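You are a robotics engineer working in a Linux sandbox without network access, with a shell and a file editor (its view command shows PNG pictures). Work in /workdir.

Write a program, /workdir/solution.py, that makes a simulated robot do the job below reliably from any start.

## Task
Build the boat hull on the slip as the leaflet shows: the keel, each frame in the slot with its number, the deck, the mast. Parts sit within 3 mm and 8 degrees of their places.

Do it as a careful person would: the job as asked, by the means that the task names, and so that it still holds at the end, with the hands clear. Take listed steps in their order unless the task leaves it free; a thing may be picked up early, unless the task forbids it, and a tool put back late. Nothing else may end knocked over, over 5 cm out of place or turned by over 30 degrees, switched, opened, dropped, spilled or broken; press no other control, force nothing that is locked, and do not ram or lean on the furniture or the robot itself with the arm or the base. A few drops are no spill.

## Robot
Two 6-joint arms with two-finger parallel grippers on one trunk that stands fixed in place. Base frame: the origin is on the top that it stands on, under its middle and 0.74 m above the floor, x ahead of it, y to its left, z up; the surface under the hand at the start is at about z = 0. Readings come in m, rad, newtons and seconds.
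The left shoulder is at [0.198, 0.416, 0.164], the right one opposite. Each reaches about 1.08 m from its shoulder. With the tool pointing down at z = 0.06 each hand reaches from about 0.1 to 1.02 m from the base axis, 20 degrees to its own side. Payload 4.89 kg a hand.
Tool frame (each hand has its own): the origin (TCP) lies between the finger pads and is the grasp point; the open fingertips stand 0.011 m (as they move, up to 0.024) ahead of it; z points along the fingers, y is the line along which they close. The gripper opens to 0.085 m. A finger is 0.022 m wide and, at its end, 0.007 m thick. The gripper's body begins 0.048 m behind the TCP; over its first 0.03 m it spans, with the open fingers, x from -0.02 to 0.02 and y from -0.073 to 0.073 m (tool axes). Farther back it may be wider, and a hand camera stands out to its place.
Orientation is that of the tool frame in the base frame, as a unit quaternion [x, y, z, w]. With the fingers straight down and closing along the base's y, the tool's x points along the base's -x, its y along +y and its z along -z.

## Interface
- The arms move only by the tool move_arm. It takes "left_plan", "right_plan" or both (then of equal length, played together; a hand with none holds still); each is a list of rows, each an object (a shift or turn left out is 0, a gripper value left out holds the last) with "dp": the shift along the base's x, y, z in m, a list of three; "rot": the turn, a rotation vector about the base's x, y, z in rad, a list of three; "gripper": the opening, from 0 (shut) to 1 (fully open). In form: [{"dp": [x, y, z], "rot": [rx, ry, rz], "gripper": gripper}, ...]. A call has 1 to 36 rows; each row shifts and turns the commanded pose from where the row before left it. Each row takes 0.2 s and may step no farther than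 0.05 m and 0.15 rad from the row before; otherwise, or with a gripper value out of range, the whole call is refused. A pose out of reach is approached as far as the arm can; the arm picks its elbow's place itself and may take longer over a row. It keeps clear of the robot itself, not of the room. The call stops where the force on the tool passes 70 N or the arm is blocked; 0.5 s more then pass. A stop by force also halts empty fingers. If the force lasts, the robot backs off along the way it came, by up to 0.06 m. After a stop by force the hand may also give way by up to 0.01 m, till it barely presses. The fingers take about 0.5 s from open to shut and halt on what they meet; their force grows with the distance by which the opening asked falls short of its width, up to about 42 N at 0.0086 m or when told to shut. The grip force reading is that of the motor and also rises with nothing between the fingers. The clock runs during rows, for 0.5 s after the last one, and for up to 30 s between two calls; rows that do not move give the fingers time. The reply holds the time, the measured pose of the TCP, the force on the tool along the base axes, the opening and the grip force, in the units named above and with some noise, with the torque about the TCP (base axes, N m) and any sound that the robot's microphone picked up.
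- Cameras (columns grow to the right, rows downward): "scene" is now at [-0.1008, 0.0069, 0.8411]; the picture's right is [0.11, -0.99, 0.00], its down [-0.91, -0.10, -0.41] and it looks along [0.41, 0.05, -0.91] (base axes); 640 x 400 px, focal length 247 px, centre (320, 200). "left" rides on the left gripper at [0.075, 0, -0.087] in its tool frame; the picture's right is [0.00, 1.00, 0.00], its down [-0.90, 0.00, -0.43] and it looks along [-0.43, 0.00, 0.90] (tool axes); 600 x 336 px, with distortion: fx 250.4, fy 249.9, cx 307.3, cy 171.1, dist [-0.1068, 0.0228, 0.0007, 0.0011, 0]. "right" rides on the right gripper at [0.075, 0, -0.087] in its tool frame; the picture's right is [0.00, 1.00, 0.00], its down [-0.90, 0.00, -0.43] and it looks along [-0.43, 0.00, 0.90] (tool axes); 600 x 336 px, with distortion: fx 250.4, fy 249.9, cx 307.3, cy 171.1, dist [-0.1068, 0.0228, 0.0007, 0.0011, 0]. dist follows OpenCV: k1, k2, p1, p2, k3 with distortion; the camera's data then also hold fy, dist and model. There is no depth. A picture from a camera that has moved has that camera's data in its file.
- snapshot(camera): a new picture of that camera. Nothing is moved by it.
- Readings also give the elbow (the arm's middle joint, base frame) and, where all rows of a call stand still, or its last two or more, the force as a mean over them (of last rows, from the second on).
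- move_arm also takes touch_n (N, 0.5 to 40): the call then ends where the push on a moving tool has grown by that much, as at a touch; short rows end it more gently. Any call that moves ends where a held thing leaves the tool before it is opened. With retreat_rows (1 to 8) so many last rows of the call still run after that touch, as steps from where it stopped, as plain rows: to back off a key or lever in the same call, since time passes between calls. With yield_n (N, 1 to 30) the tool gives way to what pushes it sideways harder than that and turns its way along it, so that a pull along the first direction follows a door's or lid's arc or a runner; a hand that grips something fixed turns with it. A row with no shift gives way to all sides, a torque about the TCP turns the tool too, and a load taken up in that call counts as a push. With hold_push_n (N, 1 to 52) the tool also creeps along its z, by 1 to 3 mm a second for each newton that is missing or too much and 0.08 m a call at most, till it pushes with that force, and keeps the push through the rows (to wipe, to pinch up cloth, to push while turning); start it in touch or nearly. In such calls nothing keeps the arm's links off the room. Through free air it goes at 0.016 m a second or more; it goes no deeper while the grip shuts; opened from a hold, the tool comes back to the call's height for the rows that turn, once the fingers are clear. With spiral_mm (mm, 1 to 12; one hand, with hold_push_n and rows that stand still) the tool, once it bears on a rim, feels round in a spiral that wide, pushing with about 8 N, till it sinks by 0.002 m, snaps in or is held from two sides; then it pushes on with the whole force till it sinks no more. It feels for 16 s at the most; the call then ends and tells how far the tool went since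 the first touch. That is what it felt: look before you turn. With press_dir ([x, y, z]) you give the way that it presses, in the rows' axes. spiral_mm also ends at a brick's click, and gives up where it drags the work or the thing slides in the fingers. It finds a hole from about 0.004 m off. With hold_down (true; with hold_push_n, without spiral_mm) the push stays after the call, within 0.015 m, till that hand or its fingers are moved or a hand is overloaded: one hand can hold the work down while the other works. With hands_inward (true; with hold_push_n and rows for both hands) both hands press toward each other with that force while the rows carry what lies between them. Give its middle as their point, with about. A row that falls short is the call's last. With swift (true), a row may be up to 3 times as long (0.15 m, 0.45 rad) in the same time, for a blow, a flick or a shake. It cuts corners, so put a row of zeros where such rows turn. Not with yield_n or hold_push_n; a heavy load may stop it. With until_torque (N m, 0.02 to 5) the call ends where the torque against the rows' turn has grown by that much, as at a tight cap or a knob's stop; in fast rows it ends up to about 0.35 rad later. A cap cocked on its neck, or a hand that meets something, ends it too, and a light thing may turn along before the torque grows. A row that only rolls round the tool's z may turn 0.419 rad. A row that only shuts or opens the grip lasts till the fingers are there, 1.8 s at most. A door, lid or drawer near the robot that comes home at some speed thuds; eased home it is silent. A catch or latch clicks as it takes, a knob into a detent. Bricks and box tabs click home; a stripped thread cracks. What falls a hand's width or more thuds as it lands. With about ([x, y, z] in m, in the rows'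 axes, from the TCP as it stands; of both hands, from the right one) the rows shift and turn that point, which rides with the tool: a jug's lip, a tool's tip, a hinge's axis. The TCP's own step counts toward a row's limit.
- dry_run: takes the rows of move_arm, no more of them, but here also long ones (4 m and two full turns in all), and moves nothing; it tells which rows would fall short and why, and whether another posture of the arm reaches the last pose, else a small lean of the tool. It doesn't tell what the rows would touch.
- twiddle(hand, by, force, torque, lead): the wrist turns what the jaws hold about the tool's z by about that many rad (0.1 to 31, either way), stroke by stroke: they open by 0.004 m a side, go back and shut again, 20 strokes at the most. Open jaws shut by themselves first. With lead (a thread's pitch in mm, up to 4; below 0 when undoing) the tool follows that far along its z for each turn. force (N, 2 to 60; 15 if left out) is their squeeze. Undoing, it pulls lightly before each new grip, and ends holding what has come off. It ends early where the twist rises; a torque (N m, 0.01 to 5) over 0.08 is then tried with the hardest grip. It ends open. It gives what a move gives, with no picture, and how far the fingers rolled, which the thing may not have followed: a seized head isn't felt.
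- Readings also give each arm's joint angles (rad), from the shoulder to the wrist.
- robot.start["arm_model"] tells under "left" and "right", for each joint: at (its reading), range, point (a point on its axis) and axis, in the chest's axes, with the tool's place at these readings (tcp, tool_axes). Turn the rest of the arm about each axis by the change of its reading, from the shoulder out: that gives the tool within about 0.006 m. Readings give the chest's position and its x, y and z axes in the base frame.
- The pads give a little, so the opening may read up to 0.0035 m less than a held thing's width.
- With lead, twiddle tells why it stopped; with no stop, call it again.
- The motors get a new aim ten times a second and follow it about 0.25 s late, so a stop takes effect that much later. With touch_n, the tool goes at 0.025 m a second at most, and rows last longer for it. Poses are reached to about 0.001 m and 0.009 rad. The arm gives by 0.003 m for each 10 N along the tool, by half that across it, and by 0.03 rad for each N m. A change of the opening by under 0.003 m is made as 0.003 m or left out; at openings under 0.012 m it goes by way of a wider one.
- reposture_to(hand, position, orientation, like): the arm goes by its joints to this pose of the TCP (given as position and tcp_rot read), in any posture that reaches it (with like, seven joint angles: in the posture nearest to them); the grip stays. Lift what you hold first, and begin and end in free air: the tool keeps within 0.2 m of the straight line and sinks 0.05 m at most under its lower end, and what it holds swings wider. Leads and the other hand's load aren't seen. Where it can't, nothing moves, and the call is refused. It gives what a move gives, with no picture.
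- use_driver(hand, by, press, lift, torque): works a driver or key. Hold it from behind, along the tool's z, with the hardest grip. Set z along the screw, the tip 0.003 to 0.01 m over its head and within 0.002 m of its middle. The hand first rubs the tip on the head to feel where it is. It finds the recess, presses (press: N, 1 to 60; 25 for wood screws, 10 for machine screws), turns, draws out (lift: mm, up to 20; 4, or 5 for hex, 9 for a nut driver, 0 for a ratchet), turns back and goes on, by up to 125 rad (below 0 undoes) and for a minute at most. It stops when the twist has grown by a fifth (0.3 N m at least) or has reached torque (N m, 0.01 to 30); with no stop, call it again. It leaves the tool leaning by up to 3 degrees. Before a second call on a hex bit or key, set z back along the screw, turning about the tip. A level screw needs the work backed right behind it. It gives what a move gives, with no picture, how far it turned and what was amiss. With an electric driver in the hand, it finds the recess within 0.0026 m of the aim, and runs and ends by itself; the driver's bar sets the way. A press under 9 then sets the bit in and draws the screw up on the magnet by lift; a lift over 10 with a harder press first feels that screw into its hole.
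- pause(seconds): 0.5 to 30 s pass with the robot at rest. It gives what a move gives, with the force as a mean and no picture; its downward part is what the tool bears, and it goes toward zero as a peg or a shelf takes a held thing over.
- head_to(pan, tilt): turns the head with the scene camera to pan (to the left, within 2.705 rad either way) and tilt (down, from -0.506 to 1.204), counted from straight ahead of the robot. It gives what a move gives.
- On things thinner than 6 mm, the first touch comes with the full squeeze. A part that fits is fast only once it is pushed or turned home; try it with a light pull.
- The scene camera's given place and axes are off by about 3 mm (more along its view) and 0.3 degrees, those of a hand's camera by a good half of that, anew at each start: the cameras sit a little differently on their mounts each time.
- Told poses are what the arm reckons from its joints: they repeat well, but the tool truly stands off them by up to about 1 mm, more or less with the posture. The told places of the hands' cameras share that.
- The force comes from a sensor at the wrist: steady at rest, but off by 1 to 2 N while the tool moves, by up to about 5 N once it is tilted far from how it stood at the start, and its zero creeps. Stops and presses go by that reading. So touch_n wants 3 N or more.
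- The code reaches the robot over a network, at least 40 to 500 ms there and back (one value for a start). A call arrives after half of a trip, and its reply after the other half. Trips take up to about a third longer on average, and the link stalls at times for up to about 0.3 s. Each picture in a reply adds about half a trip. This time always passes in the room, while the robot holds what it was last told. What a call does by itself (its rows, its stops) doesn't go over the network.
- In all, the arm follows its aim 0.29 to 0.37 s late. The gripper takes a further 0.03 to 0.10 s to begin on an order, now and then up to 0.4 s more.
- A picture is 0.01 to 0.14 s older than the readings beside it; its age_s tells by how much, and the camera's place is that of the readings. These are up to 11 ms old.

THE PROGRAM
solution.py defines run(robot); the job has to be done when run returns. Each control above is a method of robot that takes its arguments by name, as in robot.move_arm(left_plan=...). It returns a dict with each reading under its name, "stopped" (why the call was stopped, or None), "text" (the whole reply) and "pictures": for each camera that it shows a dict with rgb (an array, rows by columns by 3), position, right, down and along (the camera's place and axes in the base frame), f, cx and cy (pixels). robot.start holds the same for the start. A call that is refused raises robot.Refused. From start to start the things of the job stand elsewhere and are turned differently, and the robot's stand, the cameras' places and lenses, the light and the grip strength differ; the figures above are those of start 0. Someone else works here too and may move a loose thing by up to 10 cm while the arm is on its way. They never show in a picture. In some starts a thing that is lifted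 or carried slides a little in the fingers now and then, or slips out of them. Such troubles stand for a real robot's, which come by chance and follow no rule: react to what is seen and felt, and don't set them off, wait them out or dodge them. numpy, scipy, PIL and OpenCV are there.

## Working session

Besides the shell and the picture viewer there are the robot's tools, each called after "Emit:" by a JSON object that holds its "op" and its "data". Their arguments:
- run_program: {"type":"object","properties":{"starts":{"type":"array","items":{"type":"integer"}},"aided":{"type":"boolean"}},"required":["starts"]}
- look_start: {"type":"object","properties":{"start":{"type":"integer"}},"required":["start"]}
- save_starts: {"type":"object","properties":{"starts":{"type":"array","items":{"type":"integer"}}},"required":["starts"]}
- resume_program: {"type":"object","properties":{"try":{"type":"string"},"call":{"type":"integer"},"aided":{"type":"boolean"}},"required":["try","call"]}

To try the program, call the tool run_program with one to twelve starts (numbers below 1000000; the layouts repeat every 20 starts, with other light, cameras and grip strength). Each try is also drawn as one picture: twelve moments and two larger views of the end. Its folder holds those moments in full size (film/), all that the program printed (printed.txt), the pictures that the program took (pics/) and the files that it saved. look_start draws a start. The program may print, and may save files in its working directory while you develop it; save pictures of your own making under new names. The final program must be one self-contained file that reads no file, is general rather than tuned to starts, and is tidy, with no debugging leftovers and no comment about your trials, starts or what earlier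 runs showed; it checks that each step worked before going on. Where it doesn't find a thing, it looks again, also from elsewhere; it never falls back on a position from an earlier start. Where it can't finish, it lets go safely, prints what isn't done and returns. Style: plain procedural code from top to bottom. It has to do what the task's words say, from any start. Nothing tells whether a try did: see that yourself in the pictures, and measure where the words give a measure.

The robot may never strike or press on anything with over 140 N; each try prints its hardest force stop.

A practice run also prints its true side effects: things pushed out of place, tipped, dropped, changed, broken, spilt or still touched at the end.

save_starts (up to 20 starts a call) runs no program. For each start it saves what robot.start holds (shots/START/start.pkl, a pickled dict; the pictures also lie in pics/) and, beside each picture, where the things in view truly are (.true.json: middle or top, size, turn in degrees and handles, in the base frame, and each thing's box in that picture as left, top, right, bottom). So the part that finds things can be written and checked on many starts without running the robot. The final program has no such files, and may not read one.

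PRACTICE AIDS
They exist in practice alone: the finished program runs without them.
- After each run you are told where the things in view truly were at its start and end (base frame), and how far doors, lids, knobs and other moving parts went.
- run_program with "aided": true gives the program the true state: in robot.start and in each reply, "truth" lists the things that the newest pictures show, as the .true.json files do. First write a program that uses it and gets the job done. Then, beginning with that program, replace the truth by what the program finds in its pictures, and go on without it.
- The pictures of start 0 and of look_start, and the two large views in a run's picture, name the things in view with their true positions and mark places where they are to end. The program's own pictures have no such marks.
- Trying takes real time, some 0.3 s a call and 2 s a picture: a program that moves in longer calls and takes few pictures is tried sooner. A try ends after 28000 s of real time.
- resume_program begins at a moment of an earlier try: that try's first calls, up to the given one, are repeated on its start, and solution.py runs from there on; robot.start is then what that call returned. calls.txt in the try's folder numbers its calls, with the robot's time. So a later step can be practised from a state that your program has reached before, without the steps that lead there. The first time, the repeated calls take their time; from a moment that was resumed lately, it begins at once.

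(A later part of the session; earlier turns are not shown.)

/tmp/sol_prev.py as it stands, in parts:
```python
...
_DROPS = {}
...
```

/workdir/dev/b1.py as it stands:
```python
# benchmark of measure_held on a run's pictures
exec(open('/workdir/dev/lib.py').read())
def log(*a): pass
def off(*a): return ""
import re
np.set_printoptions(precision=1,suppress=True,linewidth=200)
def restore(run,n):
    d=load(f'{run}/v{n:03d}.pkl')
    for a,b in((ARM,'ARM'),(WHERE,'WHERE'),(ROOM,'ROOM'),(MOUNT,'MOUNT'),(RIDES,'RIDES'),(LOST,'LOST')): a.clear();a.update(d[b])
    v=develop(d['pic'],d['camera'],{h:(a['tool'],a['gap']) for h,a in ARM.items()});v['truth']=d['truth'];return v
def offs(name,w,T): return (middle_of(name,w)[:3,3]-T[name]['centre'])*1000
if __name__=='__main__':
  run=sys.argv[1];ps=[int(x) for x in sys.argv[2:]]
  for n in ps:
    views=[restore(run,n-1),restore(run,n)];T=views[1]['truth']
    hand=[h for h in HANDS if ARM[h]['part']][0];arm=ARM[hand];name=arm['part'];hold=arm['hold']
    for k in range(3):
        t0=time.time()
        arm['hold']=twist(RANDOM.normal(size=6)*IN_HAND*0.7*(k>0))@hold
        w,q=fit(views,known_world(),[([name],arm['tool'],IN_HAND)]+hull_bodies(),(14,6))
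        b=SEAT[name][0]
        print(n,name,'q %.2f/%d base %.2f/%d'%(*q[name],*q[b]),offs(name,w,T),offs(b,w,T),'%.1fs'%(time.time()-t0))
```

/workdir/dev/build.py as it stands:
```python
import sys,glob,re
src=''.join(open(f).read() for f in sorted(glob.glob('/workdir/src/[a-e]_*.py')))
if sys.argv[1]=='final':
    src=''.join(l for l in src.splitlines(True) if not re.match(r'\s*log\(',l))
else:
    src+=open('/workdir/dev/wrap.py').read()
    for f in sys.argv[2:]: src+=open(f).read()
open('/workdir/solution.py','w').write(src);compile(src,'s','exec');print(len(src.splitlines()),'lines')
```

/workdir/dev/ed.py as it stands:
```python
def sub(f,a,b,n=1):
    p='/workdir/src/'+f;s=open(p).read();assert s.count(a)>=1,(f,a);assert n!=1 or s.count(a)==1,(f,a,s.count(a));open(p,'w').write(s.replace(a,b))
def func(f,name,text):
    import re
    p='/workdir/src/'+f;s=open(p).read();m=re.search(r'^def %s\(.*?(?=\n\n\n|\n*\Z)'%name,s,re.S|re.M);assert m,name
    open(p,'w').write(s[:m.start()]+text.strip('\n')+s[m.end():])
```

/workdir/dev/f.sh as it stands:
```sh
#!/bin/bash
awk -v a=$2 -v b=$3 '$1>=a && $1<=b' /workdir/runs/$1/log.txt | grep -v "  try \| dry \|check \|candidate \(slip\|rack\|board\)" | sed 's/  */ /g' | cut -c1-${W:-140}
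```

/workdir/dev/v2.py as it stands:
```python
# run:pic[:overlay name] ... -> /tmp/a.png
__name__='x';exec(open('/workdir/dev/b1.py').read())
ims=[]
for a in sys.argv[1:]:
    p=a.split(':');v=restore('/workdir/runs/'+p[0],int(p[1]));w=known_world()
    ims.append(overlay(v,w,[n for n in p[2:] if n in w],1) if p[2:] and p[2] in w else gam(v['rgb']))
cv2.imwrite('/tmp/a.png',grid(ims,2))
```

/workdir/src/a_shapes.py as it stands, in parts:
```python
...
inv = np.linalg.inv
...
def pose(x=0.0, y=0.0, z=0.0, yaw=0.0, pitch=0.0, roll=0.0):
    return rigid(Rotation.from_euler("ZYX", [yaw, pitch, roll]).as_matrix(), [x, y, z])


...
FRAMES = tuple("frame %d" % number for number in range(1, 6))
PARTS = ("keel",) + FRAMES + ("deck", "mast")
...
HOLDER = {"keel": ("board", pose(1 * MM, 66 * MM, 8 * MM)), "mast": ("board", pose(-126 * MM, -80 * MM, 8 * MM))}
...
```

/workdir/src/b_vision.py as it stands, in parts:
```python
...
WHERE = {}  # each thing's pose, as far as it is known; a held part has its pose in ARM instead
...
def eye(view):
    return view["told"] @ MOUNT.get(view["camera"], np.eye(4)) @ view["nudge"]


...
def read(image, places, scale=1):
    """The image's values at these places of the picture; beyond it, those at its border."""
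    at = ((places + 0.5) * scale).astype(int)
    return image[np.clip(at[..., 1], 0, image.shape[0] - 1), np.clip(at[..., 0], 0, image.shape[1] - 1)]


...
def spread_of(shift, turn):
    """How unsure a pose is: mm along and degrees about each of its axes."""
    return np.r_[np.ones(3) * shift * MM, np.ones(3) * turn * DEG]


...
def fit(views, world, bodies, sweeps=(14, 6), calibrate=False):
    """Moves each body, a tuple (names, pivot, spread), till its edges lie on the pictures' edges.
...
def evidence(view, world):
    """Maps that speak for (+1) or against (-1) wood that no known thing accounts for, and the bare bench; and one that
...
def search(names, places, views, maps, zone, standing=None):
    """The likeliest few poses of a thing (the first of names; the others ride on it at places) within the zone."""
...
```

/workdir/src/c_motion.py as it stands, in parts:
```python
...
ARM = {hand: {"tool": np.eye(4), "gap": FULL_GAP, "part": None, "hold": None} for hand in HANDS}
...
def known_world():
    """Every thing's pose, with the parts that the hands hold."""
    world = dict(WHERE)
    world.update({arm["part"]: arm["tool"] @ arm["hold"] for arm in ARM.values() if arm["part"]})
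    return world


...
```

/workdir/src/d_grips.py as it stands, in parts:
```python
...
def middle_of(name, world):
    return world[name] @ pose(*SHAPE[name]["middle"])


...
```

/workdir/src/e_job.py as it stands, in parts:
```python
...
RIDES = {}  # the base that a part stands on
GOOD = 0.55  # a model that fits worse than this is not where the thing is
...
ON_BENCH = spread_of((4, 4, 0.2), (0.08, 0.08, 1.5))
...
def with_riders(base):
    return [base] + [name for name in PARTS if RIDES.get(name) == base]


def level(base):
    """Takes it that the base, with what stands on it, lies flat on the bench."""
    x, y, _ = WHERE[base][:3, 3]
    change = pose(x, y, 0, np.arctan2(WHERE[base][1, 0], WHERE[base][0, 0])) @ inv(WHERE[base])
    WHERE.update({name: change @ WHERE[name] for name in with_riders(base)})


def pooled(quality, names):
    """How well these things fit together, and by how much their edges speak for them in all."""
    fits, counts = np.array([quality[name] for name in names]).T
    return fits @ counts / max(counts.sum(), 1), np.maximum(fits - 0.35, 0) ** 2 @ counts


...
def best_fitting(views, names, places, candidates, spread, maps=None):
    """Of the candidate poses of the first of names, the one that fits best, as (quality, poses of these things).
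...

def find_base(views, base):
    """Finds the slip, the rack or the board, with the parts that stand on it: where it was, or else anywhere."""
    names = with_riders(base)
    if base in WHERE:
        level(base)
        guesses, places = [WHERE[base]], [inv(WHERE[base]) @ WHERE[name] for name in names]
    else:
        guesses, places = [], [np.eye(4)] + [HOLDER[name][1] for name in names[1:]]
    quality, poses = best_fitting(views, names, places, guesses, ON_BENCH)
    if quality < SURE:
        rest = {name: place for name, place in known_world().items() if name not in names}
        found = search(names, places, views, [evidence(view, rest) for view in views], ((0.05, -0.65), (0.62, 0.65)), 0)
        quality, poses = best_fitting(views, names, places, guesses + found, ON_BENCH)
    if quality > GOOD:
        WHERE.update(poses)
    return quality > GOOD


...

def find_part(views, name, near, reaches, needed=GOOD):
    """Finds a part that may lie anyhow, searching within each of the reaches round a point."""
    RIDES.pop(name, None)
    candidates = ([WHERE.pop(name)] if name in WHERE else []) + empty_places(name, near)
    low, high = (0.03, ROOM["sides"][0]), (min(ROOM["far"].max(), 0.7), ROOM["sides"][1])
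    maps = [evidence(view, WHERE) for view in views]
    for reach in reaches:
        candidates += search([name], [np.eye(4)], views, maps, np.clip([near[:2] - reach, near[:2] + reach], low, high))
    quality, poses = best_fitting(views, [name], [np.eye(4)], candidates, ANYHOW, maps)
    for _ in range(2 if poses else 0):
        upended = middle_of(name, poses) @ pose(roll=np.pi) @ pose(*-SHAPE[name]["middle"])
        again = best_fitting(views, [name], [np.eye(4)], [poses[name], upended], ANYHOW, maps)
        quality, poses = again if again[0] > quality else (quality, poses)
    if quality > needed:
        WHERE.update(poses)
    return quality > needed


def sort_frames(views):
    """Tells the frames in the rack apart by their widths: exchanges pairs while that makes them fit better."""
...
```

```bash
cd /workdir && W=230 dev/f.sh 018_start39 380 420 | grep -v " try " | head -40; grep " dry " runs/018_start39/log.txt | cut -c1-260 | head; W=200 dev/f.sh 018_start31 360 385 | grep -v " try "
```

```text
 380.9 #242 p71 before grip [0.88, 58.0] [0.88, 16.05] off(-0.4 1.4 1.6 tilt 74/75)
 386.3 #245 p71 shut on 0.0059 for 0.006
 388.0 #246 p71 == frame 5 attempt 3 hand left lost []
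 397.9 #254 p74 held frame 5 ('off(-0.5 0.4 0.7 tilt 0/0) rel(0.4 -0.1 0.5)', 'slid', [1.6, -0.2, 0.6])
 397.9 #254 p74 line up [-1.8 -0.1 17.9] [ 0.05 -0.23 -0.19]
 401.0 #257 p76 held frame 5 ('off(-0.8 0.5 1.1 tilt 0/0) rel(0.4 0.3 1.0)', 'slid', [0.4, -0.1, 0.4])
 401.0 #257 p76 line up [-0.7 -0.2 -0.6] [-0.04 -0.09 -0.26]
 403.9 #260 p78 held frame 5 ('off(-0.5 0.2 1.1 tilt 0/0) rel(0.5 0.3 1.1)', 'slid', [-0.1, -0.0, 0.0])
 403.9 #260 p78 line up [ 0.2 -0. 0.5] [-0.09 0. -0.29]
 408.3 #261 p78 lowered to 0.3 firm False
 411.4 #263 p78 TEXT ["left hand out of reach, approached as far as the arm can: row 4 (row 4: the arm would meet the robot's body; short by 0.008 m and 0.0 rad)"]
 411.4 #265 p80 let go {'keel': [0.84, 321.0], 'frame 2': [0.71, 151.0], 'frame 3': [0.86, 255.0], 'frame 4': [0.87, 196.0], 'frame 1': [0.65, 85.0], 'slip': [0.71, 572.0], 'frame 5': [0.86, 126.0]}
 411.4 #265 p80 seat error frame 5 [-0.6 0.2 -0.3] [-0. 0.3 0. ] proud -0.1
 411.4 #265 p80 == deck attempt 0 hand None lost []
 411.4 #265 p80 seat error deck [314.2 181.2 -79.8] [ -0. -0.1 -92.5] proud -79.6
 411.4 #265 p80 takes 21 options 21
 411.4 #265 p80 take deck right cost 0.0 [ 0.459 -0.366 0.038] [-0. -0. -1.]
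 347.1 #224 p68 dry left [0.289 0.348 0.139] left hand would fall short: row 18, 19 (row 18: the arm would meet the robot's body; short by 0.006 m and 0.157 rad; another posture of the arm reaches the last pose)
 347.1 #225 p68 dry left [0.289 0.348 0.139] left hand would fall short: row 18, 19 (row 18: the arm would meet the robot's body; short by 0.007 m and 0.175 rad; another posture of the arm reaches the last pose)
 347.1 #226 p68 dry left [0.289 0.348 0.139] left hand would fall short: row 16, 17, 18, 19 (row 16: the arm would meet the robot's body; short by 0.001 m and 0.07 rad; another posture of the arm reaches the last pose)
 347.1 #227 p68 dry left [0.289 0.348 0.139] left hand would fall short: row 18, 19 (row 18: the arm would meet the robot's body; short by 0.006 m and 0.157 rad; another posture of the arm reaches the last pose)
 347.1 #228 p68 dry left [0.289 0.348 0.139] left hand would fall short: row 18, 19 (row 18: the arm would meet the robot's body; short by 0.006 m and 0.157 rad; another posture of the arm reaches the last pose)
 347.1 #229 p68 dry left [0.289 0.348 0.139] left hand would fall short: row 18, 19 (row 18: the arm would meet the robot's body; short by 0.006 m and 0.157 rad; another posture of the arm reaches the last pose)
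 359.9 #236 p70 dry left [0.275 0.333 0.131] left hand would fall short: row 1, 2, 3, 4, 5, 6, 7, 8, 9, 10, 11, 12, 13, 14, 15, 16, 17, 18, 19 (row 1: the arm would meet the robot's body; short by 0.002 m and 0.175 rad; another posture of the ar
 359.9 #237 p70 dry left [0.275 0.333 0.131] left hand would fall short: row 1, 2, 3, 4, 5, 6, 7, 8, 9, 10, 11, 12, 13, 14, 15, 16, 17, 18, 19 (row 1: the arm would meet the robot's body; short by 0.001 m and 0.14 rad; another posture of the arm
 361.8 #231 p72 held deck ('off(0.6 -0.0 2.9 tilt 0/0) rel(2.6 0.2 2.6)', 'slid', [-0.4, -0.4, 2.3])
 361.8 #231 p72 line up [ 0.1 3.7 -2.4] [0.32 0.29 0.2 ]
 364.6 #234 p74 held deck ('off(0.6 -0.3 1.7 tilt 0/0) rel(2.4 -0.7 1.7)', 'slid', [0.9, -0.2, 0.9])
 364.6 #234 p74 line up [ 1.7 -0.4 -0.3] [-0.11 0.28 0.32]
 367.5 #237 p76 held deck ('off(0.4 -0.7 0.8 tilt 1/0) rel(2.2 -1.1 0.9)', 'slid', [0.4, -0.2, 0.3])
 367.5 #237 p76 line up [ 0.1 -0.1 -0.1] [-0.14 0.38 0.25]
 370.7 #238 p76 STOP stopped in row 2 (right hand): the force on the tool changed by as much as was asked; the commanded pose now l [[0.4, 0.8, 1.0]]
 370.7 #238 p76 lowered to 9.1 firm False
 379.8 #239 p76 STOP stopped in row 3 (right hand): it sank and bears again, or is held from two sides; the commanded pose is now t [[-1.0, 2.3, -0.2]]
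 379.8 #239 p76 spiral to 5.4
 379.8 #241 p78 held deck ('off(-0.1 -0.3 0.9 tilt 2/2) rel(0.3 -0.5 1.0)', 'slid', [-0.6, 0.1, 0.2])
 382.7 #244 p80 held deck ('off(-0.0 -0.3 0.9 tilt 2/2) rel(-0.4 -0.6 0.9)', 'slid', [0.1, 0.2, 0.4])
 382.7 #244 p80 line up [ 1. -1. 0.9] [0.55 2.14 0.21]
```

```bash
cd /workdir && W=200 dev/f.sh 018_start31 335 400 | grep -v "line up\|dry"; python3 dev/v2.py 018_start31:75:deck 018_start31:76:deck 018_start31:71:deck 018_start31:72:deck
```

```text
 340.4 #216 p67 before grip [1.01, 363.0] [1.01, 160.25] off(-0.6 -0.3 0.4 tilt 0/0)
 346.1 #219 p67 shut on 0.0396 for 0.04
 347.6 #220 p67 == deck attempt 1 hand right lost []
 358.6 #228 p70 held deck ('off(0.3 -0.3 0.8 tilt 0/0) rel(-0.7 -0.2 0.8)', 'slid', [-0.0, 0.1, 0.5])
 361.8 #231 p72 held deck ('off(0.6 -0.0 2.9 tilt 0/0) rel(2.6 0.2 2.6)', 'slid', [-0.4, -0.4, 2.3])
 364.6 #234 p74 held deck ('off(0.6 -0.3 1.7 tilt 0/0) rel(2.4 -0.7 1.7)', 'slid', [0.9, -0.2, 0.9])
 367.5 #237 p76 held deck ('off(0.4 -0.7 0.8 tilt 1/0) rel(2.2 -1.1 0.9)', 'slid', [0.4, -0.2, 0.3])
 370.7 #238 p76 STOP stopped in row 2 (right hand): the force on the tool changed by as much as was asked; the commanded pose now l [[0.4, 0.8, 1.0]]
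 370.7 #238 p76 lowered to 9.1 firm False
 379.8 #239 p76 STOP stopped in row 3 (right hand): it sank and bears again, or is held from two sides; the commanded pose is now t [[-1.0, 2.3, -0.2]]
 379.8 #239 p76 spiral to 5.4
 379.8 #241 p78 held deck ('off(-0.1 -0.3 0.9 tilt 2/2) rel(0.3 -0.5 1.0)', 'slid', [-0.6, 0.1, 0.2])
 382.7 #244 p80 held deck ('off(-0.0 -0.3 0.9 tilt 2/2) rel(-0.4 -0.6 0.9)', 'slid', [0.1, 0.2, 0.4])
 386.1 #247 p82 held deck ('off(-0.1 -0.1 -0.2 tilt 1/1) rel(-0.8 -0.0 -0.1)', 'slid', [-0.3, 0.3, 0.2])
 389.6 #248 p82 lowered to -0.0 firm False
 392.9 #252 p84 let go {'frame 1': [0.42, 24.0], 'frame 2': [0.37, 22.0], 'frame 4': [0.29, 21.0], 'frame 3': [0.33, 12.0], 'deck': [0.9, 678.0], 'slip': [0.59, 442.0], 'frame 5': [0.29, 24.0], 'keel'
 392.9 #252 p84 seat error deck [ 0.2 -0.5 -0.5] [ 0.3 0.3 -0.4] proud 0.3
 392.9 #252 p84 == mast attempt 0 hand None lost []
 392.9 #252 p84 seat error mast [ 322.3 -218.4 -35. ] [ 0. -0.1 0. ] proud -35.0
 392.9 #252 p84 takes 240 options 60
 392.9 #252 p84 take mast right cost 0.52 [ 0.227 -0.378 0.173] [-0.39 -0.03 -0.92]
```

View /tmp/a.png

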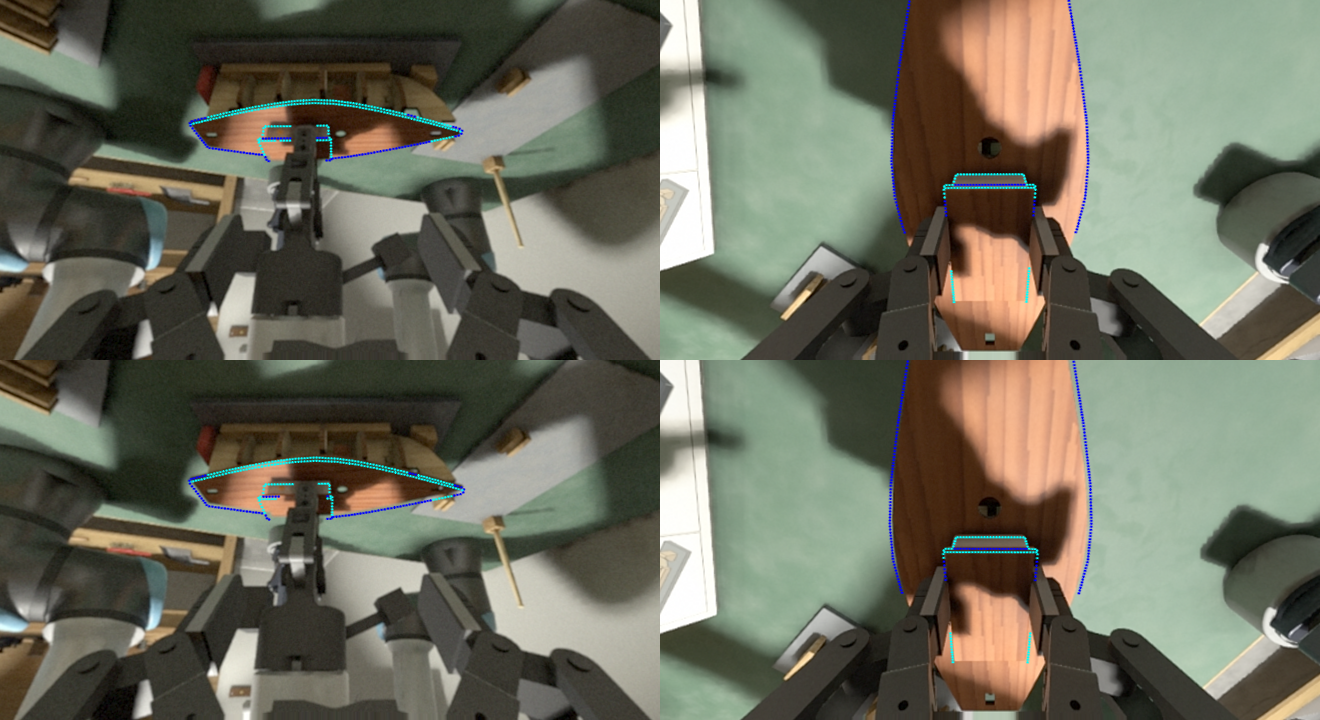

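```bash
cd /workdir && cat dev/b5.py && cat > dev/rel.py <<'E'
# relative error at the last measurement before lowering
import sys,re,glob,numpy as np,collections
R=collections.defaultdict(list)
for r in sys.argv[1:]:
  for run in sorted(glob.glob(f'/workdir/runs/{r}*')):
    last=None
    for l in open(run+'/log.txt'):
        m=re.search(r'held (\w+).*rel\((\S+) (\S+) (\S+)\)',l)
        if m: last=(m[1],np.hypot(float(m[2]),float(m[3])))
        if 'lowered to' in l and last: R[last[0]].append((last[1],float(l.split('lowered to')[1].split()[0].replace('None','99'))));last=None
for k,v in R.items():
    v=np.array(v);print(k,len(v),'mean %.2f'%v[:,0].mean(),'worst',np.sort(v[:,0])[-5:].round(1),'caught',(v[:,1]>3).sum())
E
python3 dev/rel.py 015 017 018
```

```text
# aggregate benchmark of fit_held with perturbed priors: runs... ; env S = size of perturbation
import os;os.environ['OMP_NUM_THREADS']=os.environ['OPENBLAS_NUM_THREADS']='1'
__name__='x';exec(open('/workdir/dev/b1.py').read());__name__='__main__'
cv2.setNumThreads(1)
if os.environ.get('X'): exec(open(os.environ['X']).read())
def one(c):
    global RANDOM
    run,n,k=c;RANDOM=np.random.default_rng(n+1000*k)
    views=[restore(run,n-1),restore(run,n)];T=views[1]['truth']
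    h=[h for h in HANDS if ARM[h]['part']][0];name=ARM[h]['part'];b=SEAT[name][0]
    ARM[h]['hold']=twist(np.random.default_rng(n).normal(size=6)*HELD_ANYHOW*k*0.8)@ARM[h]['hold']
    ok=fit_held(views,h,True);w=known_world();e=offs(name,w,T)-offs(b,w,T)
    q=fit(views,w,[([name],ARM[h]['tool'],HELD_FAST)],())[1][name][0]
    return name.split()[0],k,ok,np.linalg.norm(e[:2]),e[2],q,run[-10:],n
C=[]
for run in sorted(sum([glob.glob('/workdir/runs/'+r+'*') for r in sys.argv[1:]],[])):
    C+=[(run,int(m[1]),k) for l in open(run+'/log.txt') if 'rel(' in l and (m:=re.search(r' p(\d+) +held',l)) for k in(0,1)]
import multiprocessing as mp
with mp.Pool(2) as p: R=p.map(one,C,1)
for nm in('keel','frame','deck','mast'):
  for k in(0,1):
    r=np.array([x[2:6] for x in R if x[0]==nm and x[1]==k],float)
    if len(r): print('%-5s pert %d n %3d fail %d xy %.2f (>2: %d) z %.2f+-%.2f (>3: %d) q %.3f'%(nm,k,len(r),(r[:,0]==0).sum(),r[:,1].mean(),(r[:,1]>2).sum(),r[:,2].mean(),r[:,2].std(),(abs(r[:,2])>3).sum(),r[:,3].mean()))
if os.environ.get('V'): print([(x[6],x[7],x[0],x[1],round(x[3],1),round(x[4],1)) for x in R if x[3]>2 or abs(x[4])>3])
keel 20 mean 0.81 worst [1.2 1.2 1.4 1.5 1.6] caught 0
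frame 98 mean 0.66 worst [1.3 1.4 1.6 1.6 1.6] caught 2
deck 20 mean 0.96 worst [1.4 1.5 2.  2.1 2.5] caught 4
mast 19 mean 0.79 worst [1.  1.  1.3 1.7 2.1] caught 0
```

```bash
cd /workdir && cat > dev/x4.py <<'E'

def _setup(robot):
    global _rng
    _rng=np.random.default_rng(int(abs(robot.start["pictures"]["scene"]["rgb"].astype(int).sum()))%100000)
_pick=pick_up;_put=put_in;_done=set()
def _jog(names,far):
    a=_rng.uniform(0,6.28);d=_rng.uniform(0.4,1)*far;c=WHERE[names[0]][:3,3]
    ch=pose(c[0]+d*np.cos(a),c[1]+d*np.sin(a),0,_rng.uniform(-.3,.3))@pose(-c[0],-c[1])
    WHERE.update({n:ch@WHERE[n] for n in names});log("INJECT jog",names[0],round(d,3))
def pick_up(robot,name):
    if name not in _done and name in("deck","frame 2","keel"):
        _done.add(name);_jog([name] if name=="deck" else with_riders(RIDES[name]),0.1 if name=="deck" else 0.06)
    return _pick(robot,name)
def put_in(robot,hand):
    if "slip" not in _done and ARM[hand]["part"]=="frame 4":
        _done.add("slip");_jog(with_riders("slip"),0.07)
    return _put(robot,hand)
E
python3 dev/build.py dev dev/x4.py
```

```text
1873 lines
```

Emit:
{"op": "run_program", "data": {"starts": [25,27,28], "aided": true}}

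```text
start 25: the program ran to its end; ended at 3154 s after 1491 calls; force stops 0; side effects: none; picture: runs/019_start25/film.png
truly, at the start (base frame, m): building slip middle [0.314, 0.08, 0.025], turned -140.0 degrees; boat keel middle [0.366, -0.164, 0.051], turned 0.0 degrees; bow frame middle [0.384, 0.37, 0.038], turned -63.0 degrees; fore frame middle [0.26, 0.308, 0.038], turned -63.0 degrees; midship frame middle [0.425, 0.39, 0.038], turned -63.0 degrees; aft frame middle [0.342, 0.349, 0.038], turned -63.0 degrees; stern frame middle [0.301, 0.329, 0.038], turned -63.0 degrees; boat deck middle [0.364, -0.257, 0.021], turned 180.0 degrees; boat mast middle [0.239, -0.31, 0.099], turned -90.0 degrees; oak bowl blank middle [0.665, 0.635, 0.017], turned -126.0 degrees; pear bowl blank middle [0.68, 0.515, 0.021], turned -171.0 degrees; leaflet middle [0.618, 0.138, 0.133], turned -87.0 degrees; frame rack board middle [0.342, 0.349, 0.016], turned -63.0 degrees; keel and deck board middle [0.365, -0.23, 0.017], turned -90.0 degrees; leaflet middle [0.569, 0.985, 0.303], turned -90.0 degrees
truly, at the end (base frame, m): building slip middle [0.314, 0.08, 0.025], turned -140.0 degrees; boat keel middle [0.309, 0.076, 0.055], turned -140.0 degrees; bow frame middle [0.248, 0.025, 0.058], turned -50.0 degrees; fore frame middle [0.26, 0.308, 0.038], turned -63.0 degrees; midship frame middle [0.24, 0.103, 0.046], turned -50.0 degrees; aft frame middle [0.342, 0.349, 0.038], turned -63.0 degrees; stern frame middle [0.301, 0.328, 0.038], turned -63.0 degrees; boat deck middle [0.364, -0.257, 0.021], turned 180.0 degrees; boat mast middle [0.239, -0.31, 0.099], turned -90.0 degrees; frame rack board middle [0.342, 0.349, 0.016], turned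 -63.0 degrees; keel and deck board middle [0.365, -0.23, 0.017], turned -90.0 degrees; leaflet middle [0.618, 0.138, 0.133], turned -87.0 degrees; lime spindle blank middle [0.663, -0.4, 0.023], turned -169.0 degrees; cherry spindle blank middle [0.655, -0.485, 0.018], turned 174.0 degrees; walnut spindle blank middle [0.64, -0.56, 0.021], turned -178.0 degrees; pear bowl blank middle [0.68, 0.515, 0.021], turned -171.0 degrees
Not done: frame 2, frame 3, frame 4, frame 5, deck, mast.

start 27: the program ran to its end; ended at 808 s after 389 calls; force stops 0; side effects: none; picture: runs/019_start27/film.png
truly, at the start (base frame, m): building slip middle [0.297, -0.027, 0.025], turned -166.0 degrees; boat keel middle [0.355, -0.214, 0.051], turned 3.0 degrees; bow frame middle [0.384, 0.28, 0.038], turned -94.0 degrees; fore frame middle [0.247, 0.289, 0.038], turned -94.0 degrees; midship frame middle [0.43, 0.277, 0.038], turned -94.0 degrees; aft frame middle [0.339, 0.283, 0.038], turned -94.0 degrees; stern frame middle [0.293, 0.286, 0.038], turned -94.0 degrees; boat deck middle [0.425, -0.353, 0.021], turned 11.0 degrees; boat mast middle [0.235, -0.366, 0.099], turned -87.0 degrees; leaflet middle [0.634, -0.003, 0.133], turned -90.0 degrees; frame rack board middle [0.339, 0.283, 0.016], turned -94.0 degrees; pear bowl blank middle [0.68, 0.465, 0.021], turned -171.0 degrees; oak bowl blank middle [0.665, 0.585, 0.017], turned -126.0 degrees; keel and deck board middle [0.357, -0.28, 0.017], turned -87.0 degrees
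truly, at the end (base frame, m): building slip middle [0.297, -0.027, 0.025], turned -166.0 degrees; boat keel middle [0.291, -0.028, 0.055], turned -166.0 degrees; bow frame middle [0.214, -0.047, 0.058], turned 104.0 degrees; fore frame middle [0.257, -0.036, 0.058], turned -76.0 degrees; midship frame middle [0.3, -0.026, 0.058], turned 104.0 degrees; aft frame middle [0.343, -0.015, 0.058], turned 104.0 degrees; stern frame middle [0.385, -0.005, 0.058], turned 104.0 degrees; boat deck middle [0.292, -0.028, 0.101], turned -166.0 degrees; boat mast middle [0.279, -0.032, 0.135], turned -16.0 degrees; frame rack board middle [0.339, 0.283, 0.016], turned -94.0 degrees; keel and deck board middle [0.357, -0.28, 0.017], turned -87.0 degrees; lime spindle blank middle [0.663, -0.45, 0.023], turned -169.0 degrees; pear bowl blank middle [0.68, 0.465, 0.021], turned -171.0 degrees; cherry spindle blank middle [0.655, -0.535, 0.018], turned 174.0 degrees
The hull is built.

start 28: the program ran to its end; ended at 721 s after 404 calls; force stops 0; side effects: none; picture: runs/019_start28/film.png
truly, at the start (base frame, m): building slip middle [0.33, 0.075, 0.025], turned -36.0 degrees; boat keel middle [0.335, -0.16, 0.051], turned 2.0 degrees; bow frame middle [0.406, 0.362, 0.038], turned -102.0 degrees; fore frame middle [0.271, 0.391, 0.038], turned -102.0 degrees; midship frame middle [0.451, 0.353, 0.038], turned -102.0 degrees; aft frame middle [0.361, 0.372, 0.038], turned -102.0 degrees; stern frame middle [0.316, 0.381, 0.038], turned -102.0 degrees; boat deck middle [0.386, -0.341, 0.019], turned -42.0 degrees; boat mast middle [0.213, -0.31, 0.099], turned -88.0 degrees; leaflet middle [0.619, 0.057, 0.133], turned -93.0 degrees; frame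 rack board middle [0.361, 0.372, 0.016], turned -102.0 degrees; pear bowl blank middle [0.68, 0.515, 0.021], turned -171.0 degrees; oak bowl blank middle [0.665, 0.635, 0.017], turned -126.0 degrees; keel and deck board middle [0.336, -0.226, 0.017], turned -88.0 degrees
truly, at the end (base frame, m): building slip middle [0.33, 0.075, 0.025], turned -36.0 degrees; boat keel middle [0.335, 0.072, 0.055], turned -36.0 degrees; bow frame middle [0.399, 0.025, 0.058], turned -126.0 degrees; fore frame middle [0.363, 0.051, 0.058], turned -126.0 degrees; midship frame middle [0.328, 0.077, 0.058], turned -127.0 degrees; aft frame middle [0.293, 0.103, 0.058], turned -127.0 degrees; stern frame middle [0.257, 0.129, 0.058], turned -126.0 degrees; boat deck middle [0.335, 0.071, 0.101], turned -36.0 degrees; boat mast middle [0.346, 0.064, 0.135], turned -27.0 degrees; frame rack board middle [0.36, 0.372, 0.016], turned -102.0 degrees; keel and deck board middle [0.336, -0.226, 0.017], turned -88.0 degrees; lime spindle blank middle [0.663, -0.4, 0.023], turned -169.0 degrees; cherry spindle blank middle [0.655, -0.485, 0.018], turned 174.0 degrees; walnut spindle blank middle [0.64, -0.56, 0.021], turned -178.0 degrees; pear bowl blank middle [0.68, 0.515, 0.021], turned -171.0 degrees; leaflet middle [0.619, 0.057, 0.133], turned -93.0 degrees
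The hull is built.
```

```bash
cd /workdir && python3 dev/sum.py 019
```

```text
## 019_start25 3153.5 #1491 p636 END cpu 613 | dry 5 noway 0 lineups 170 | Not done: frame 2, frame 3, frame 4, frame 5, deck, mast.
    381.9 #182 p51 MOVED frame 3 [0.425, 0.39, 0.038] -63.0 -> [0.425, 0.39, 0.088] -63.0 1
    388.6 #184 p51 MOVED frame 3 [0.425, 0.39, 0.088] -63.0 -> [0.275, 0.062, 0.123] 130.0 1
    397.3 #191 p54 MOVED frame 3 [0.275, 0.062, 0.123] 130.0 -> [0.276, 0.062, 0.103] 130.0 1
    404.8 #197 p58 MOVED frame 3 [0.277, 0.061, 0.102] 130.0 -> [0.278, 0.06, 0.078] 130.0 0
    404.8 #197 p58 lowered to 20.6 firm True spiral to 20.5
    426.2 #201 p60 MOVED frame 3 [0.276, 0.062, 0.078] 129.0 -> [0.275, 0.063, 0.1] 130.0 0
    429.4 #204 p62 MOVED frame 3 [0.275, 0.063, 0.1] 130.0 -> [0.277, 0.061, 0.103] 130.0 1
    433.6 #207 p64 MOVED frame 3 [0.277, 0.061, 0.103] 130.0 -> [0.277, 0.061, 0.078] 130.0 1
    433.6 #207 p64 lowered to 20.3 firm True spiral to 20.5
    455.0 #211 p66 MOVED frame 3 [0.277, 0.061, 0.078] 129.0 -> [0.276, 0.063, 0.1] 130.0 1
    465.6 #217 p68 MOVED frame 3 [0.276, 0.063, 0.1] 130.0 -> [0.341, 0.03, 0.149] 89.0 34
    488.5 #231 p70 MOVED frame 3 [0.341, 0.03, 0.149] 90.0 -> [0.278, 0.061, 0.123] 130.0 0
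    497.9 #238 p73 MOVED frame 3 [0.278, 0.061, 0.123] 130.0 -> [0.278, 0.06, 0.1] 130.0 0
    501.9 #241 p75 MOVED frame 3 [0.278, 0.06, 0.1] 130.0 -> [0.277, 0.061, 0.079] 130.0 3
   keel @86.4 p!Lpl | frame 2 @287.7 p!LplHrHlLprHlprHlHrLprHlHrprHlLL
## 019_start27 808.0 #389 p119 END cpu 219 | dry 0 noway 0 lineups 19 | The hull is built.
    531.0 #243 p70 held frame 4 None
   keel @91.1 p!Lpl | frame 2 @303.4 p!Lpl | frame 4 @494.6 pl! | deck @624.2 p!Lpr
## 019_start28 720.5 #404 p119 END cpu 221 | dry 15 noway 2 lineups 19 | The hull is built.
    472.8 #263 p74 held frame 4 None
   keel @83.8 p!Lpl | frame 2 @270.5 p!Lpl | frame 4 @445.7 pl! | deck @544.3 p!Lpr
```

```bash
cd /workdir && W=170 dev/f.sh 019_start25 280 400 | grep -v "dry" | head -70
```

```text
 284.1 #133 p38 lowered to 0.1 firm True
 287.7 #137 p40 let go {'slip': [0.82, 1098.0], 'keel': [0.96, 684.0], 'frame 1': [0.89, 128.0]}
 287.7 #137 p40 seat error frame 1 [0. 0.2 0.2] [ 0.2 0.1 -0.3] proud 0.3
 287.7 #137 p40 == frame 2 attempt 0 hand None lost []
 287.7 #137 p40 seat error frame 2 [-210.2 145.8 -18.6] [ -0.2 0.4 -13.3] proud -18.3
 287.7 #137 p40 INJECT jog rack 0.033
 287.7 #137 p40 takes 62 options 52
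 287.7 #137 p40 take frame 2 left cost 0.0 [0.248 0.269 0.074] [-0. -0. -1.]
 298.0 #143 p41 before grip [0.23, 87.0] [0.25, 1.0] off(-13.0 -38.9 0.1 tilt 0/0)
 298.0 #143 p41 == frame 2 attempt 1 hand None lost ['frame 2']
 320.2 #163 p47 candidate frame 2 [0.422 0.394 0.038] 0.89 38.4 off(162.1 86.0 0.4 tilt 3/0) nov 0.29
 320.2 #163 p47 candidate frame 2 [0.298 0.331 0.032] 0.80 4.0 off(38.0 23.1 -5.5 tilt 18/0) nov 0.11
 320.2 #163 p47 candidate frame 2 [0.3 0.327 0.042] 0.76 0.3 off(40.5 18.9 4.1 tilt 28/0) nov 0.10
 320.2 #163 p47 candidate frame 2 [0.299 0.338 0.043] 0.79 7.1 off(38.6 30.1 4.8 tilt 72/0) nov 0.13
 320.2 #163 p47 candidate frame 2 [0.299 0.339 0.038] 0.79 0.8 off(38.9 30.8 0.2 tilt 44/0) nov 0.10
 320.2 #163 p47 candidate frame 2 [0.416 0.413 0.036] 0.77 19.6 off(156.1 105.1 -2.3 tilt 17/0) nov 0.31
 320.2 #163 p47 candidate frame 2 [0.416 0.418 0.038] 0.69 11.4 off(155.8 110.4 -0.1 tilt 49/0) nov 0.34
 320.2 #163 p47 candidate frame 2 [0.413 0.417 0.039] 0.65 8.6 off(152.8 109.2 1.4 tilt 31/0) nov 0.32
 320.2 #163 p47 candidate frame 2 [0.413 0.422 0.034] 0.70 11.3 off(153.4 114.0 -4.5 tilt 24/0) nov 0.32
 320.2 #163 p47 candidate frame 2 [0.42 0.402 0.037] 0.88 35.9 off(160.2 94.3 -1.2 tilt 4/0) nov 0.30
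 320.2 #163 p47 candidate frame 2 [ 0.593 -0.061 0.1 ] 0.36 0.0 off(332.8 -369.2 61.9 tilt 140/0) nov 0.28
 320.2 #163 p47 candidate frame 2 [0.424 0.392 0.036] 0.88 40.7 off(163.8 84.4 -1.9 tilt 3/0) nov 0.29
 320.2 #163 p47 candidate frame 2 [0.425 0.392 0.038] 0.75 22.0 off(165.4 83.7 -0.2 tilt 179/0) nov 0.24
 320.2 #163 p47 candidate frame 2 [0.424 0.392 0.036] 0.89 41.1 off(163.9 84.2 -1.8 tilt 3/0) nov 0.29
 320.2 #163 p47 candidate frame 2 [0.425 0.392 0.038] 0.74 22.1 off(165.3 83.7 0.1 tilt 179/0) nov 0.24
 358.1 #174 p50 candidate frame 2 [0.421 0.397 0.038] 0.84 70.3 off(160.6 89.5 0.2 tilt 1/0) nov 0.38
 358.1 #174 p50 candidate frame 2 [0.421 0.397 0.038] 0.84 71.6 off(160.8 89.4 0.3 tilt 1/0) nov 0.38
 358.1 #174 p50 candidate frame 2 [0.419 0.4 0.037] 0.87 80.2 off(159.2 92.4 -0.6 tilt 1/0) nov 0.39
 358.1 #174 p50 candidate frame 2 [0.423 0.394 0.055] 0.50 7.6 off(162.8 85.9 16.7 tilt 33/0) nov 0.30
 358.1 #174 p50 candidate frame 2 [0.42 0.401 0.037] 0.87 81.3 off(160.0 92.6 -0.5 tilt 0/0) nov 0.39
 358.1 #174 p50 candidate frame 2 [0.416 0.397 0.042] 0.78 58.8 off(155.9 89.0 3.8 tilt 7/0) nov 0.33
 358.1 #174 p50 candidate frame 2 [0.419 0.4 0.039] 0.83 70.3 off(159.0 91.7 0.6 tilt 2/0) nov 0.38
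 358.1 #174 p50 candidate frame 2 [0.42 0.401 0.038] 0.87 82.4 off(160.3 93.1 -0.4 tilt 1/0) nov 0.39
 358.1 #174 p50 candidate frame 2 [0.419 0.401 0.037] 0.87 80.9 off(159.4 92.5 -0.6 tilt 1/0) nov 0.39
 358.1 #174 p50 candidate frame 2 [0.423 0.397 0.038] 0.53 10.4 off(162.6 89.2 0.2 tilt 177/0) nov 0.34
 358.1 #174 p50 candidate frame 2 [0.419 0.4 0.037] 0.86 79.5 off(159.3 92.4 -0.6 tilt 1/0) nov 0.39
 358.1 #174 p50 candidate frame 2 [0.422 0.397 0.038] 0.53 10.8 off(162.3 89.5 0.2 tilt 178/0) nov 0.34
 358.1 #174 p50 == frame 2 attempt 2 hand None lost []
 358.1 #174 p50 seat error frame 2 [-178.6 326.7 -18.8] [ -1. 0.6 -13.2] proud -18.3
 358.1 #174 p50 takes 52 options 46
 358.1 #174 p50 take frame 2 left cost 0.0 [0.42 0.401 0.074] [-0.01 -0.01 -1. ]
 373.4 #178 p51 before grip [0.9, 85.0] [0.9, 25.43] off(159.1 92.8 -0.1 tilt 1/0)
 379.7 #181 p51 shut on 0.006 for 0.006
 381.9 #182 p51 MOVED frame 3 [0.425, 0.39, 0.038] -63.0 -> [0.425, 0.39, 0.088] -63.0 1
 381.9 #182 p51 == frame 2 attempt 3 hand left lost []
 388.6 #184 p51 MOVED frame 3 [0.425, 0.39, 0.088] -63.0 -> [0.275, 0.062, 0.123] 130.0 1
 393.2 #190 p54 held frame 2 ('off(21.7 -253.4 85.8 tilt 1/0) rel(22.1 -253.5 86.2)', 'slid', [1.3, 0.1, -0.6])
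 393.2 #190 p54 line up [-1.1 -0.4 20.7] [-0.39 -0.29 0.39]
 397.3 #191 p54 MOVED frame 3 [0.275, 0.062, 0.123] 130.0 -> [0.276, 0.062, 0.103] 130.0 1
 397.3 #193 p56 held frame 2 ('off(22.3 -253.3 65.3 tilt 1/0) rel(22.6 -253.6 65.7)', 'slid', [0.8, -0.1, -0.5])
 397.3 #193 p56 line up [-0.9 -0.2 0.2] [-0.62 -0.08 0.42]
```

```bash
cd /workdir && cat > /tmp/e.py <<'E'
exec(open('/workdir/dev/ed.py').read())
func('e_job.py','find_base','''
def find_base(views, base):
    """Finds the slip, the rack or the board, with the parts that stand on it: where it was, or anywhere else."""
    names = with_riders(base)
    if base in WHERE:
        level(base)
        candidates, places = [WHERE[base]], [inv(WHERE[base]) @ WHERE[name] for name in names]
    else:
        candidates, places = [], [np.eye(4)] + [HOLDER[name][1] for name in names[1:]]
    rest = {name: place for name, place in known_world().items() if name not in names}
    maps = [evidence(view, rest) for view in views]
    candidates += search(names, places, views, maps, ((0.05, -0.65), (0.62, 0.65)), standing=0)
    quality, poses = best_fitting(views, names, places, candidates, ON_BENCH)
    if quality > GOOD:
        WHERE.update(poses)
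    return quality > GOOD
''')
sub('e_job.py','''def find_part(views, name, near, reaches, needed=GOOD):''','''def which_frame(views, name, place):
    """Which frame it is that lies about at this place, and its pose: the one named, unless another fits clearly better."""
    options = []
    for frame in FRAMES:
        if frame == name or RIDES.get(frame) != "slip":
            start = {**WHERE, frame: place}
            world, quality = fit(views, start, [([frame], middle_of(frame, start), spread_of(6, 2))], sweeps=(12, 6))
            options.append((pooled(quality, [frame])[1] * (1.3 if frame == name else 1), frame, world[frame]))
    log("   which", name, [(frame[-1], round(merit)) for merit, frame, _ in options])
    _, frame, better = max(options, key=lambda option: option[0])
    return frame, place if frame == name else better


def find_part(views, name, near, reaches, needed=GOOD):''')
sub('e_job.py','''    if quality > needed:
        WHERE.update(poses)
    return quality > needed
''','''    if quality > needed:
        found, place = which_frame(views, name, poses[name]) if name in FRAMES else (name, poses[name])
        RIDES.pop(found, None)
        WHERE[found] = place
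    return name in WHERE
''')
E
python3 /tmp/e.py; cat > dev/t7.py <<'E'
# identity check margins on the close/survey searches of runs
import os;os.environ['OMP_NUM_THREADS']=os.environ['OPENBLAS_NUM_THREADS']='1'
__name__='x';exec(open('/workdir/dev/b1.py').read());__name__='__main__'
cv2.setNumThreads(1)
def one(c):
    global log
    run,name,a,b=c;out=[]
    views=[restore(run,n) for n in range(a,b+1)];T=views[-1]['truth'];restore(run,b+1)
    if name not in WHERE: return None
    def log(*x): out.append(x[-1])
    place=WHERE.pop(name);who=min(FRAMES,key=lambda f:np.linalg.norm((place@pose(z=.03))[:3,3]-T[f]['centre']))
    if np.linalg.norm((place@pose(z=.03))[:3,3]-T[who]['centre'])>0.015: return None
    f,_=which_frame(views,name,place);m=dict(out[-1])
    if len(m)<2: return None
    return round(m[name[-1]]/max(1,max(v for k,v in m.items() if k!=name[-1])),2),run[-11:],name,who,f,a,b
C=[]
for run in sorted(sum([glob.glob('/workdir/runs/'+r+'*') for r in sys.argv[1:]],[])):
    last=0;cnt={}
    for l in open(run+'/log.txt'):
        m=re.search(r' p(\d+) +(==|candidate (frame \d))',l)
        if m and int(m[1])!=last:
            if m[3] and last and int(m[1])-last in(3,6) and os.path.exists(run+'/v%03d.pkl'%(int(m[1])+1)):
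                cnt[m[3]]=cnt.get(m[3],0)+1
                if cnt[m[3]]<=4: C.append((run,m[3],last+1,int(m[1])))
            last=int(m[1])
import multiprocessing as mp
with mp.Pool(2) as p: R=sorted(r for r in p.map(one,C,1) if r)
print(len(R));[print(*r) for r in R[:12]];print([r[0] for r in R[12:]])
E
time timeout 570 python3 dev/t7.py 017 018 019
```

```text
57
0.46 019_start25 frame 2 frame 3 frame 3 191 193
0.6 019_start25 frame 2 frame 3 frame 3 48 50
0.71 019_start25 frame 2 frame 3 frame 3 185 190
0.86 019_start25 frame 2 frame 3 frame 3 42 47
1.44 017_start15 frame 3 frame 3 frame 3 134 139
1.44 018_start32 frame 3 frame 3 frame 3 42 47
1.74 019_start28 frame 2 frame 2 frame 2 44 49
1.79 017_start15 frame 4 frame 4 frame 4 152 157
1.79 017_start17 frame 3 frame 3 frame 3 90 95
1.9 018_start21 frame 3 frame 3 frame 3 56 61
1.91 017_start15 frame 3 frame 3 frame 3 140 142
2.0 017_start15 frame 2 frame 2 frame 2 114 119
[2.05, 2.1, 2.11, 2.11, 2.14, 2.18, 2.26, 2.33, 2.35, 2.43, 2.45, 2.46, 2.5, 2.53, 2.86, 2.88, 2.89, 2.92, 2.98, 3.21, 3.23, 3.33, 3.41, 3.44, 3.55, 3.62, 3.63, 3.74, 3.83, 3.98, 4.05, 4.9, 5.0, 5.15, 5.58, 5.59, 6.12, 6.31, 6.82, 6.93, 7.5, 8.29, 9.0, 10.87, 11.44]
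real	1m18.279s
user	2m27.577s
sys	0m5.435s
```

```bash
cd /workdir && cat > dev/x5.py <<'E'

def _setup(robot):
    rng=np.random.default_rng(int(abs(robot.start["pictures"]["scene"]["rgb"].astype(int).sum()))%100000)
    for part in PARTS:
        _DROPS[part]=[(rng.uniform(0.6,1.0),4)] if rng.uniform()<0.45 else [(rng.uniform(0.1,1.0),9)]
        if part in FRAMES and rng.uniform()<0.3: _DROPS[part]=[]
E
python3 dev/build.py dev dev/x4.py
```

```text
1887 lines
```

Emit:
{"op": "run_program", "data": {"starts": [25], "aided": true}}

```text
start 25: the program ran to its end; ended at 783 s after 418 calls; force stops 0; side effects: none; picture: runs/020_start25/film.png
truly, at the start (base frame, m): building slip middle [0.314, 0.08, 0.025], turned -140.0 degrees; boat keel middle [0.366, -0.164, 0.051], turned 0.0 degrees; bow frame middle [0.384, 0.37, 0.038], turned -63.0 degrees; fore frame middle [0.26, 0.308, 0.038], turned -63.0 degrees; midship frame middle [0.425, 0.39, 0.038], turned -63.0 degrees; aft frame middle [0.342, 0.349, 0.038], turned -63.0 degrees; stern frame middle [0.301, 0.329, 0.038], turned -63.0 degrees; boat deck middle [0.364, -0.257, 0.021], turned 180.0 degrees; boat mast middle [0.239, -0.31, 0.099], turned -90.0 degrees; oak bowl blank middle [0.665, 0.635, 0.017], turned -126.0 degrees; pear bowl blank middle [0.68, 0.515, 0.021], turned -171.0 degrees; leaflet middle [0.618, 0.138, 0.133], turned -87.0 degrees; frame rack board middle [0.342, 0.349, 0.016], turned -63.0 degrees; keel and deck board middle [0.365, -0.23, 0.017], turned -90.0 degrees; leaflet middle [0.569, 0.985, 0.303], turned -90.0 degrees
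truly, at the end (base frame, m): building slip middle [0.314, 0.079, 0.025], turned -140.0 degrees; boat keel middle [0.311, 0.076, 0.055], turned -140.0 degrees; bow frame middle [0.25, 0.026, 0.058], turned -50.0 degrees; fore frame middle [0.284, 0.054, 0.058], turned 130.0 degrees; midship frame middle [0.318, 0.082, 0.058], turned -50.0 degrees; aft frame middle [0.352, 0.11, 0.058], turned -50.0 degrees; stern frame middle [0.386, 0.138, 0.058], turned -50.0 degrees; boat deck middle [0.311, 0.076, 0.101], turned -140.0 degrees; boat mast middle [0.301, 0.067, 0.135], turned -50.0 degrees; frame rack board middle [0.341, 0.348, 0.016], turned -64.0 degrees; keel and deck board middle [0.365, -0.23, 0.017], turned -90.0 degrees; leaflet middle [0.618, 0.138, 0.133], turned -87.0 degrees; lime spindle blank middle [0.663, -0.4, 0.023], turned -169.0 degrees; cherry spindle blank middle [0.655, -0.485, 0.018], turned 174.0 degrees; walnut spindle blank middle [0.64, -0.56, 0.021], turned -178.0 degrees; pear bowl blank middle [0.68, 0.515, 0.021], turned -171.0 degrees
The hull is built.
```

```bash
cd /workdir && python3 dev/sum.py 020; python3 dev/build.py dev dev/x5.py
```

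```text
## 020_start25 783.2 #418 p127 END cpu 243 | dry 12 noway 2 lineups 23 | The hull is built.
    511.6 #258 p74 held frame 4 None
   keel @83.8 p!Lpl | frame 2 @296.9 p!Lpl | frame 4 @484.3 pl! | deck @593.9 p!Lpr
1876 lines
```

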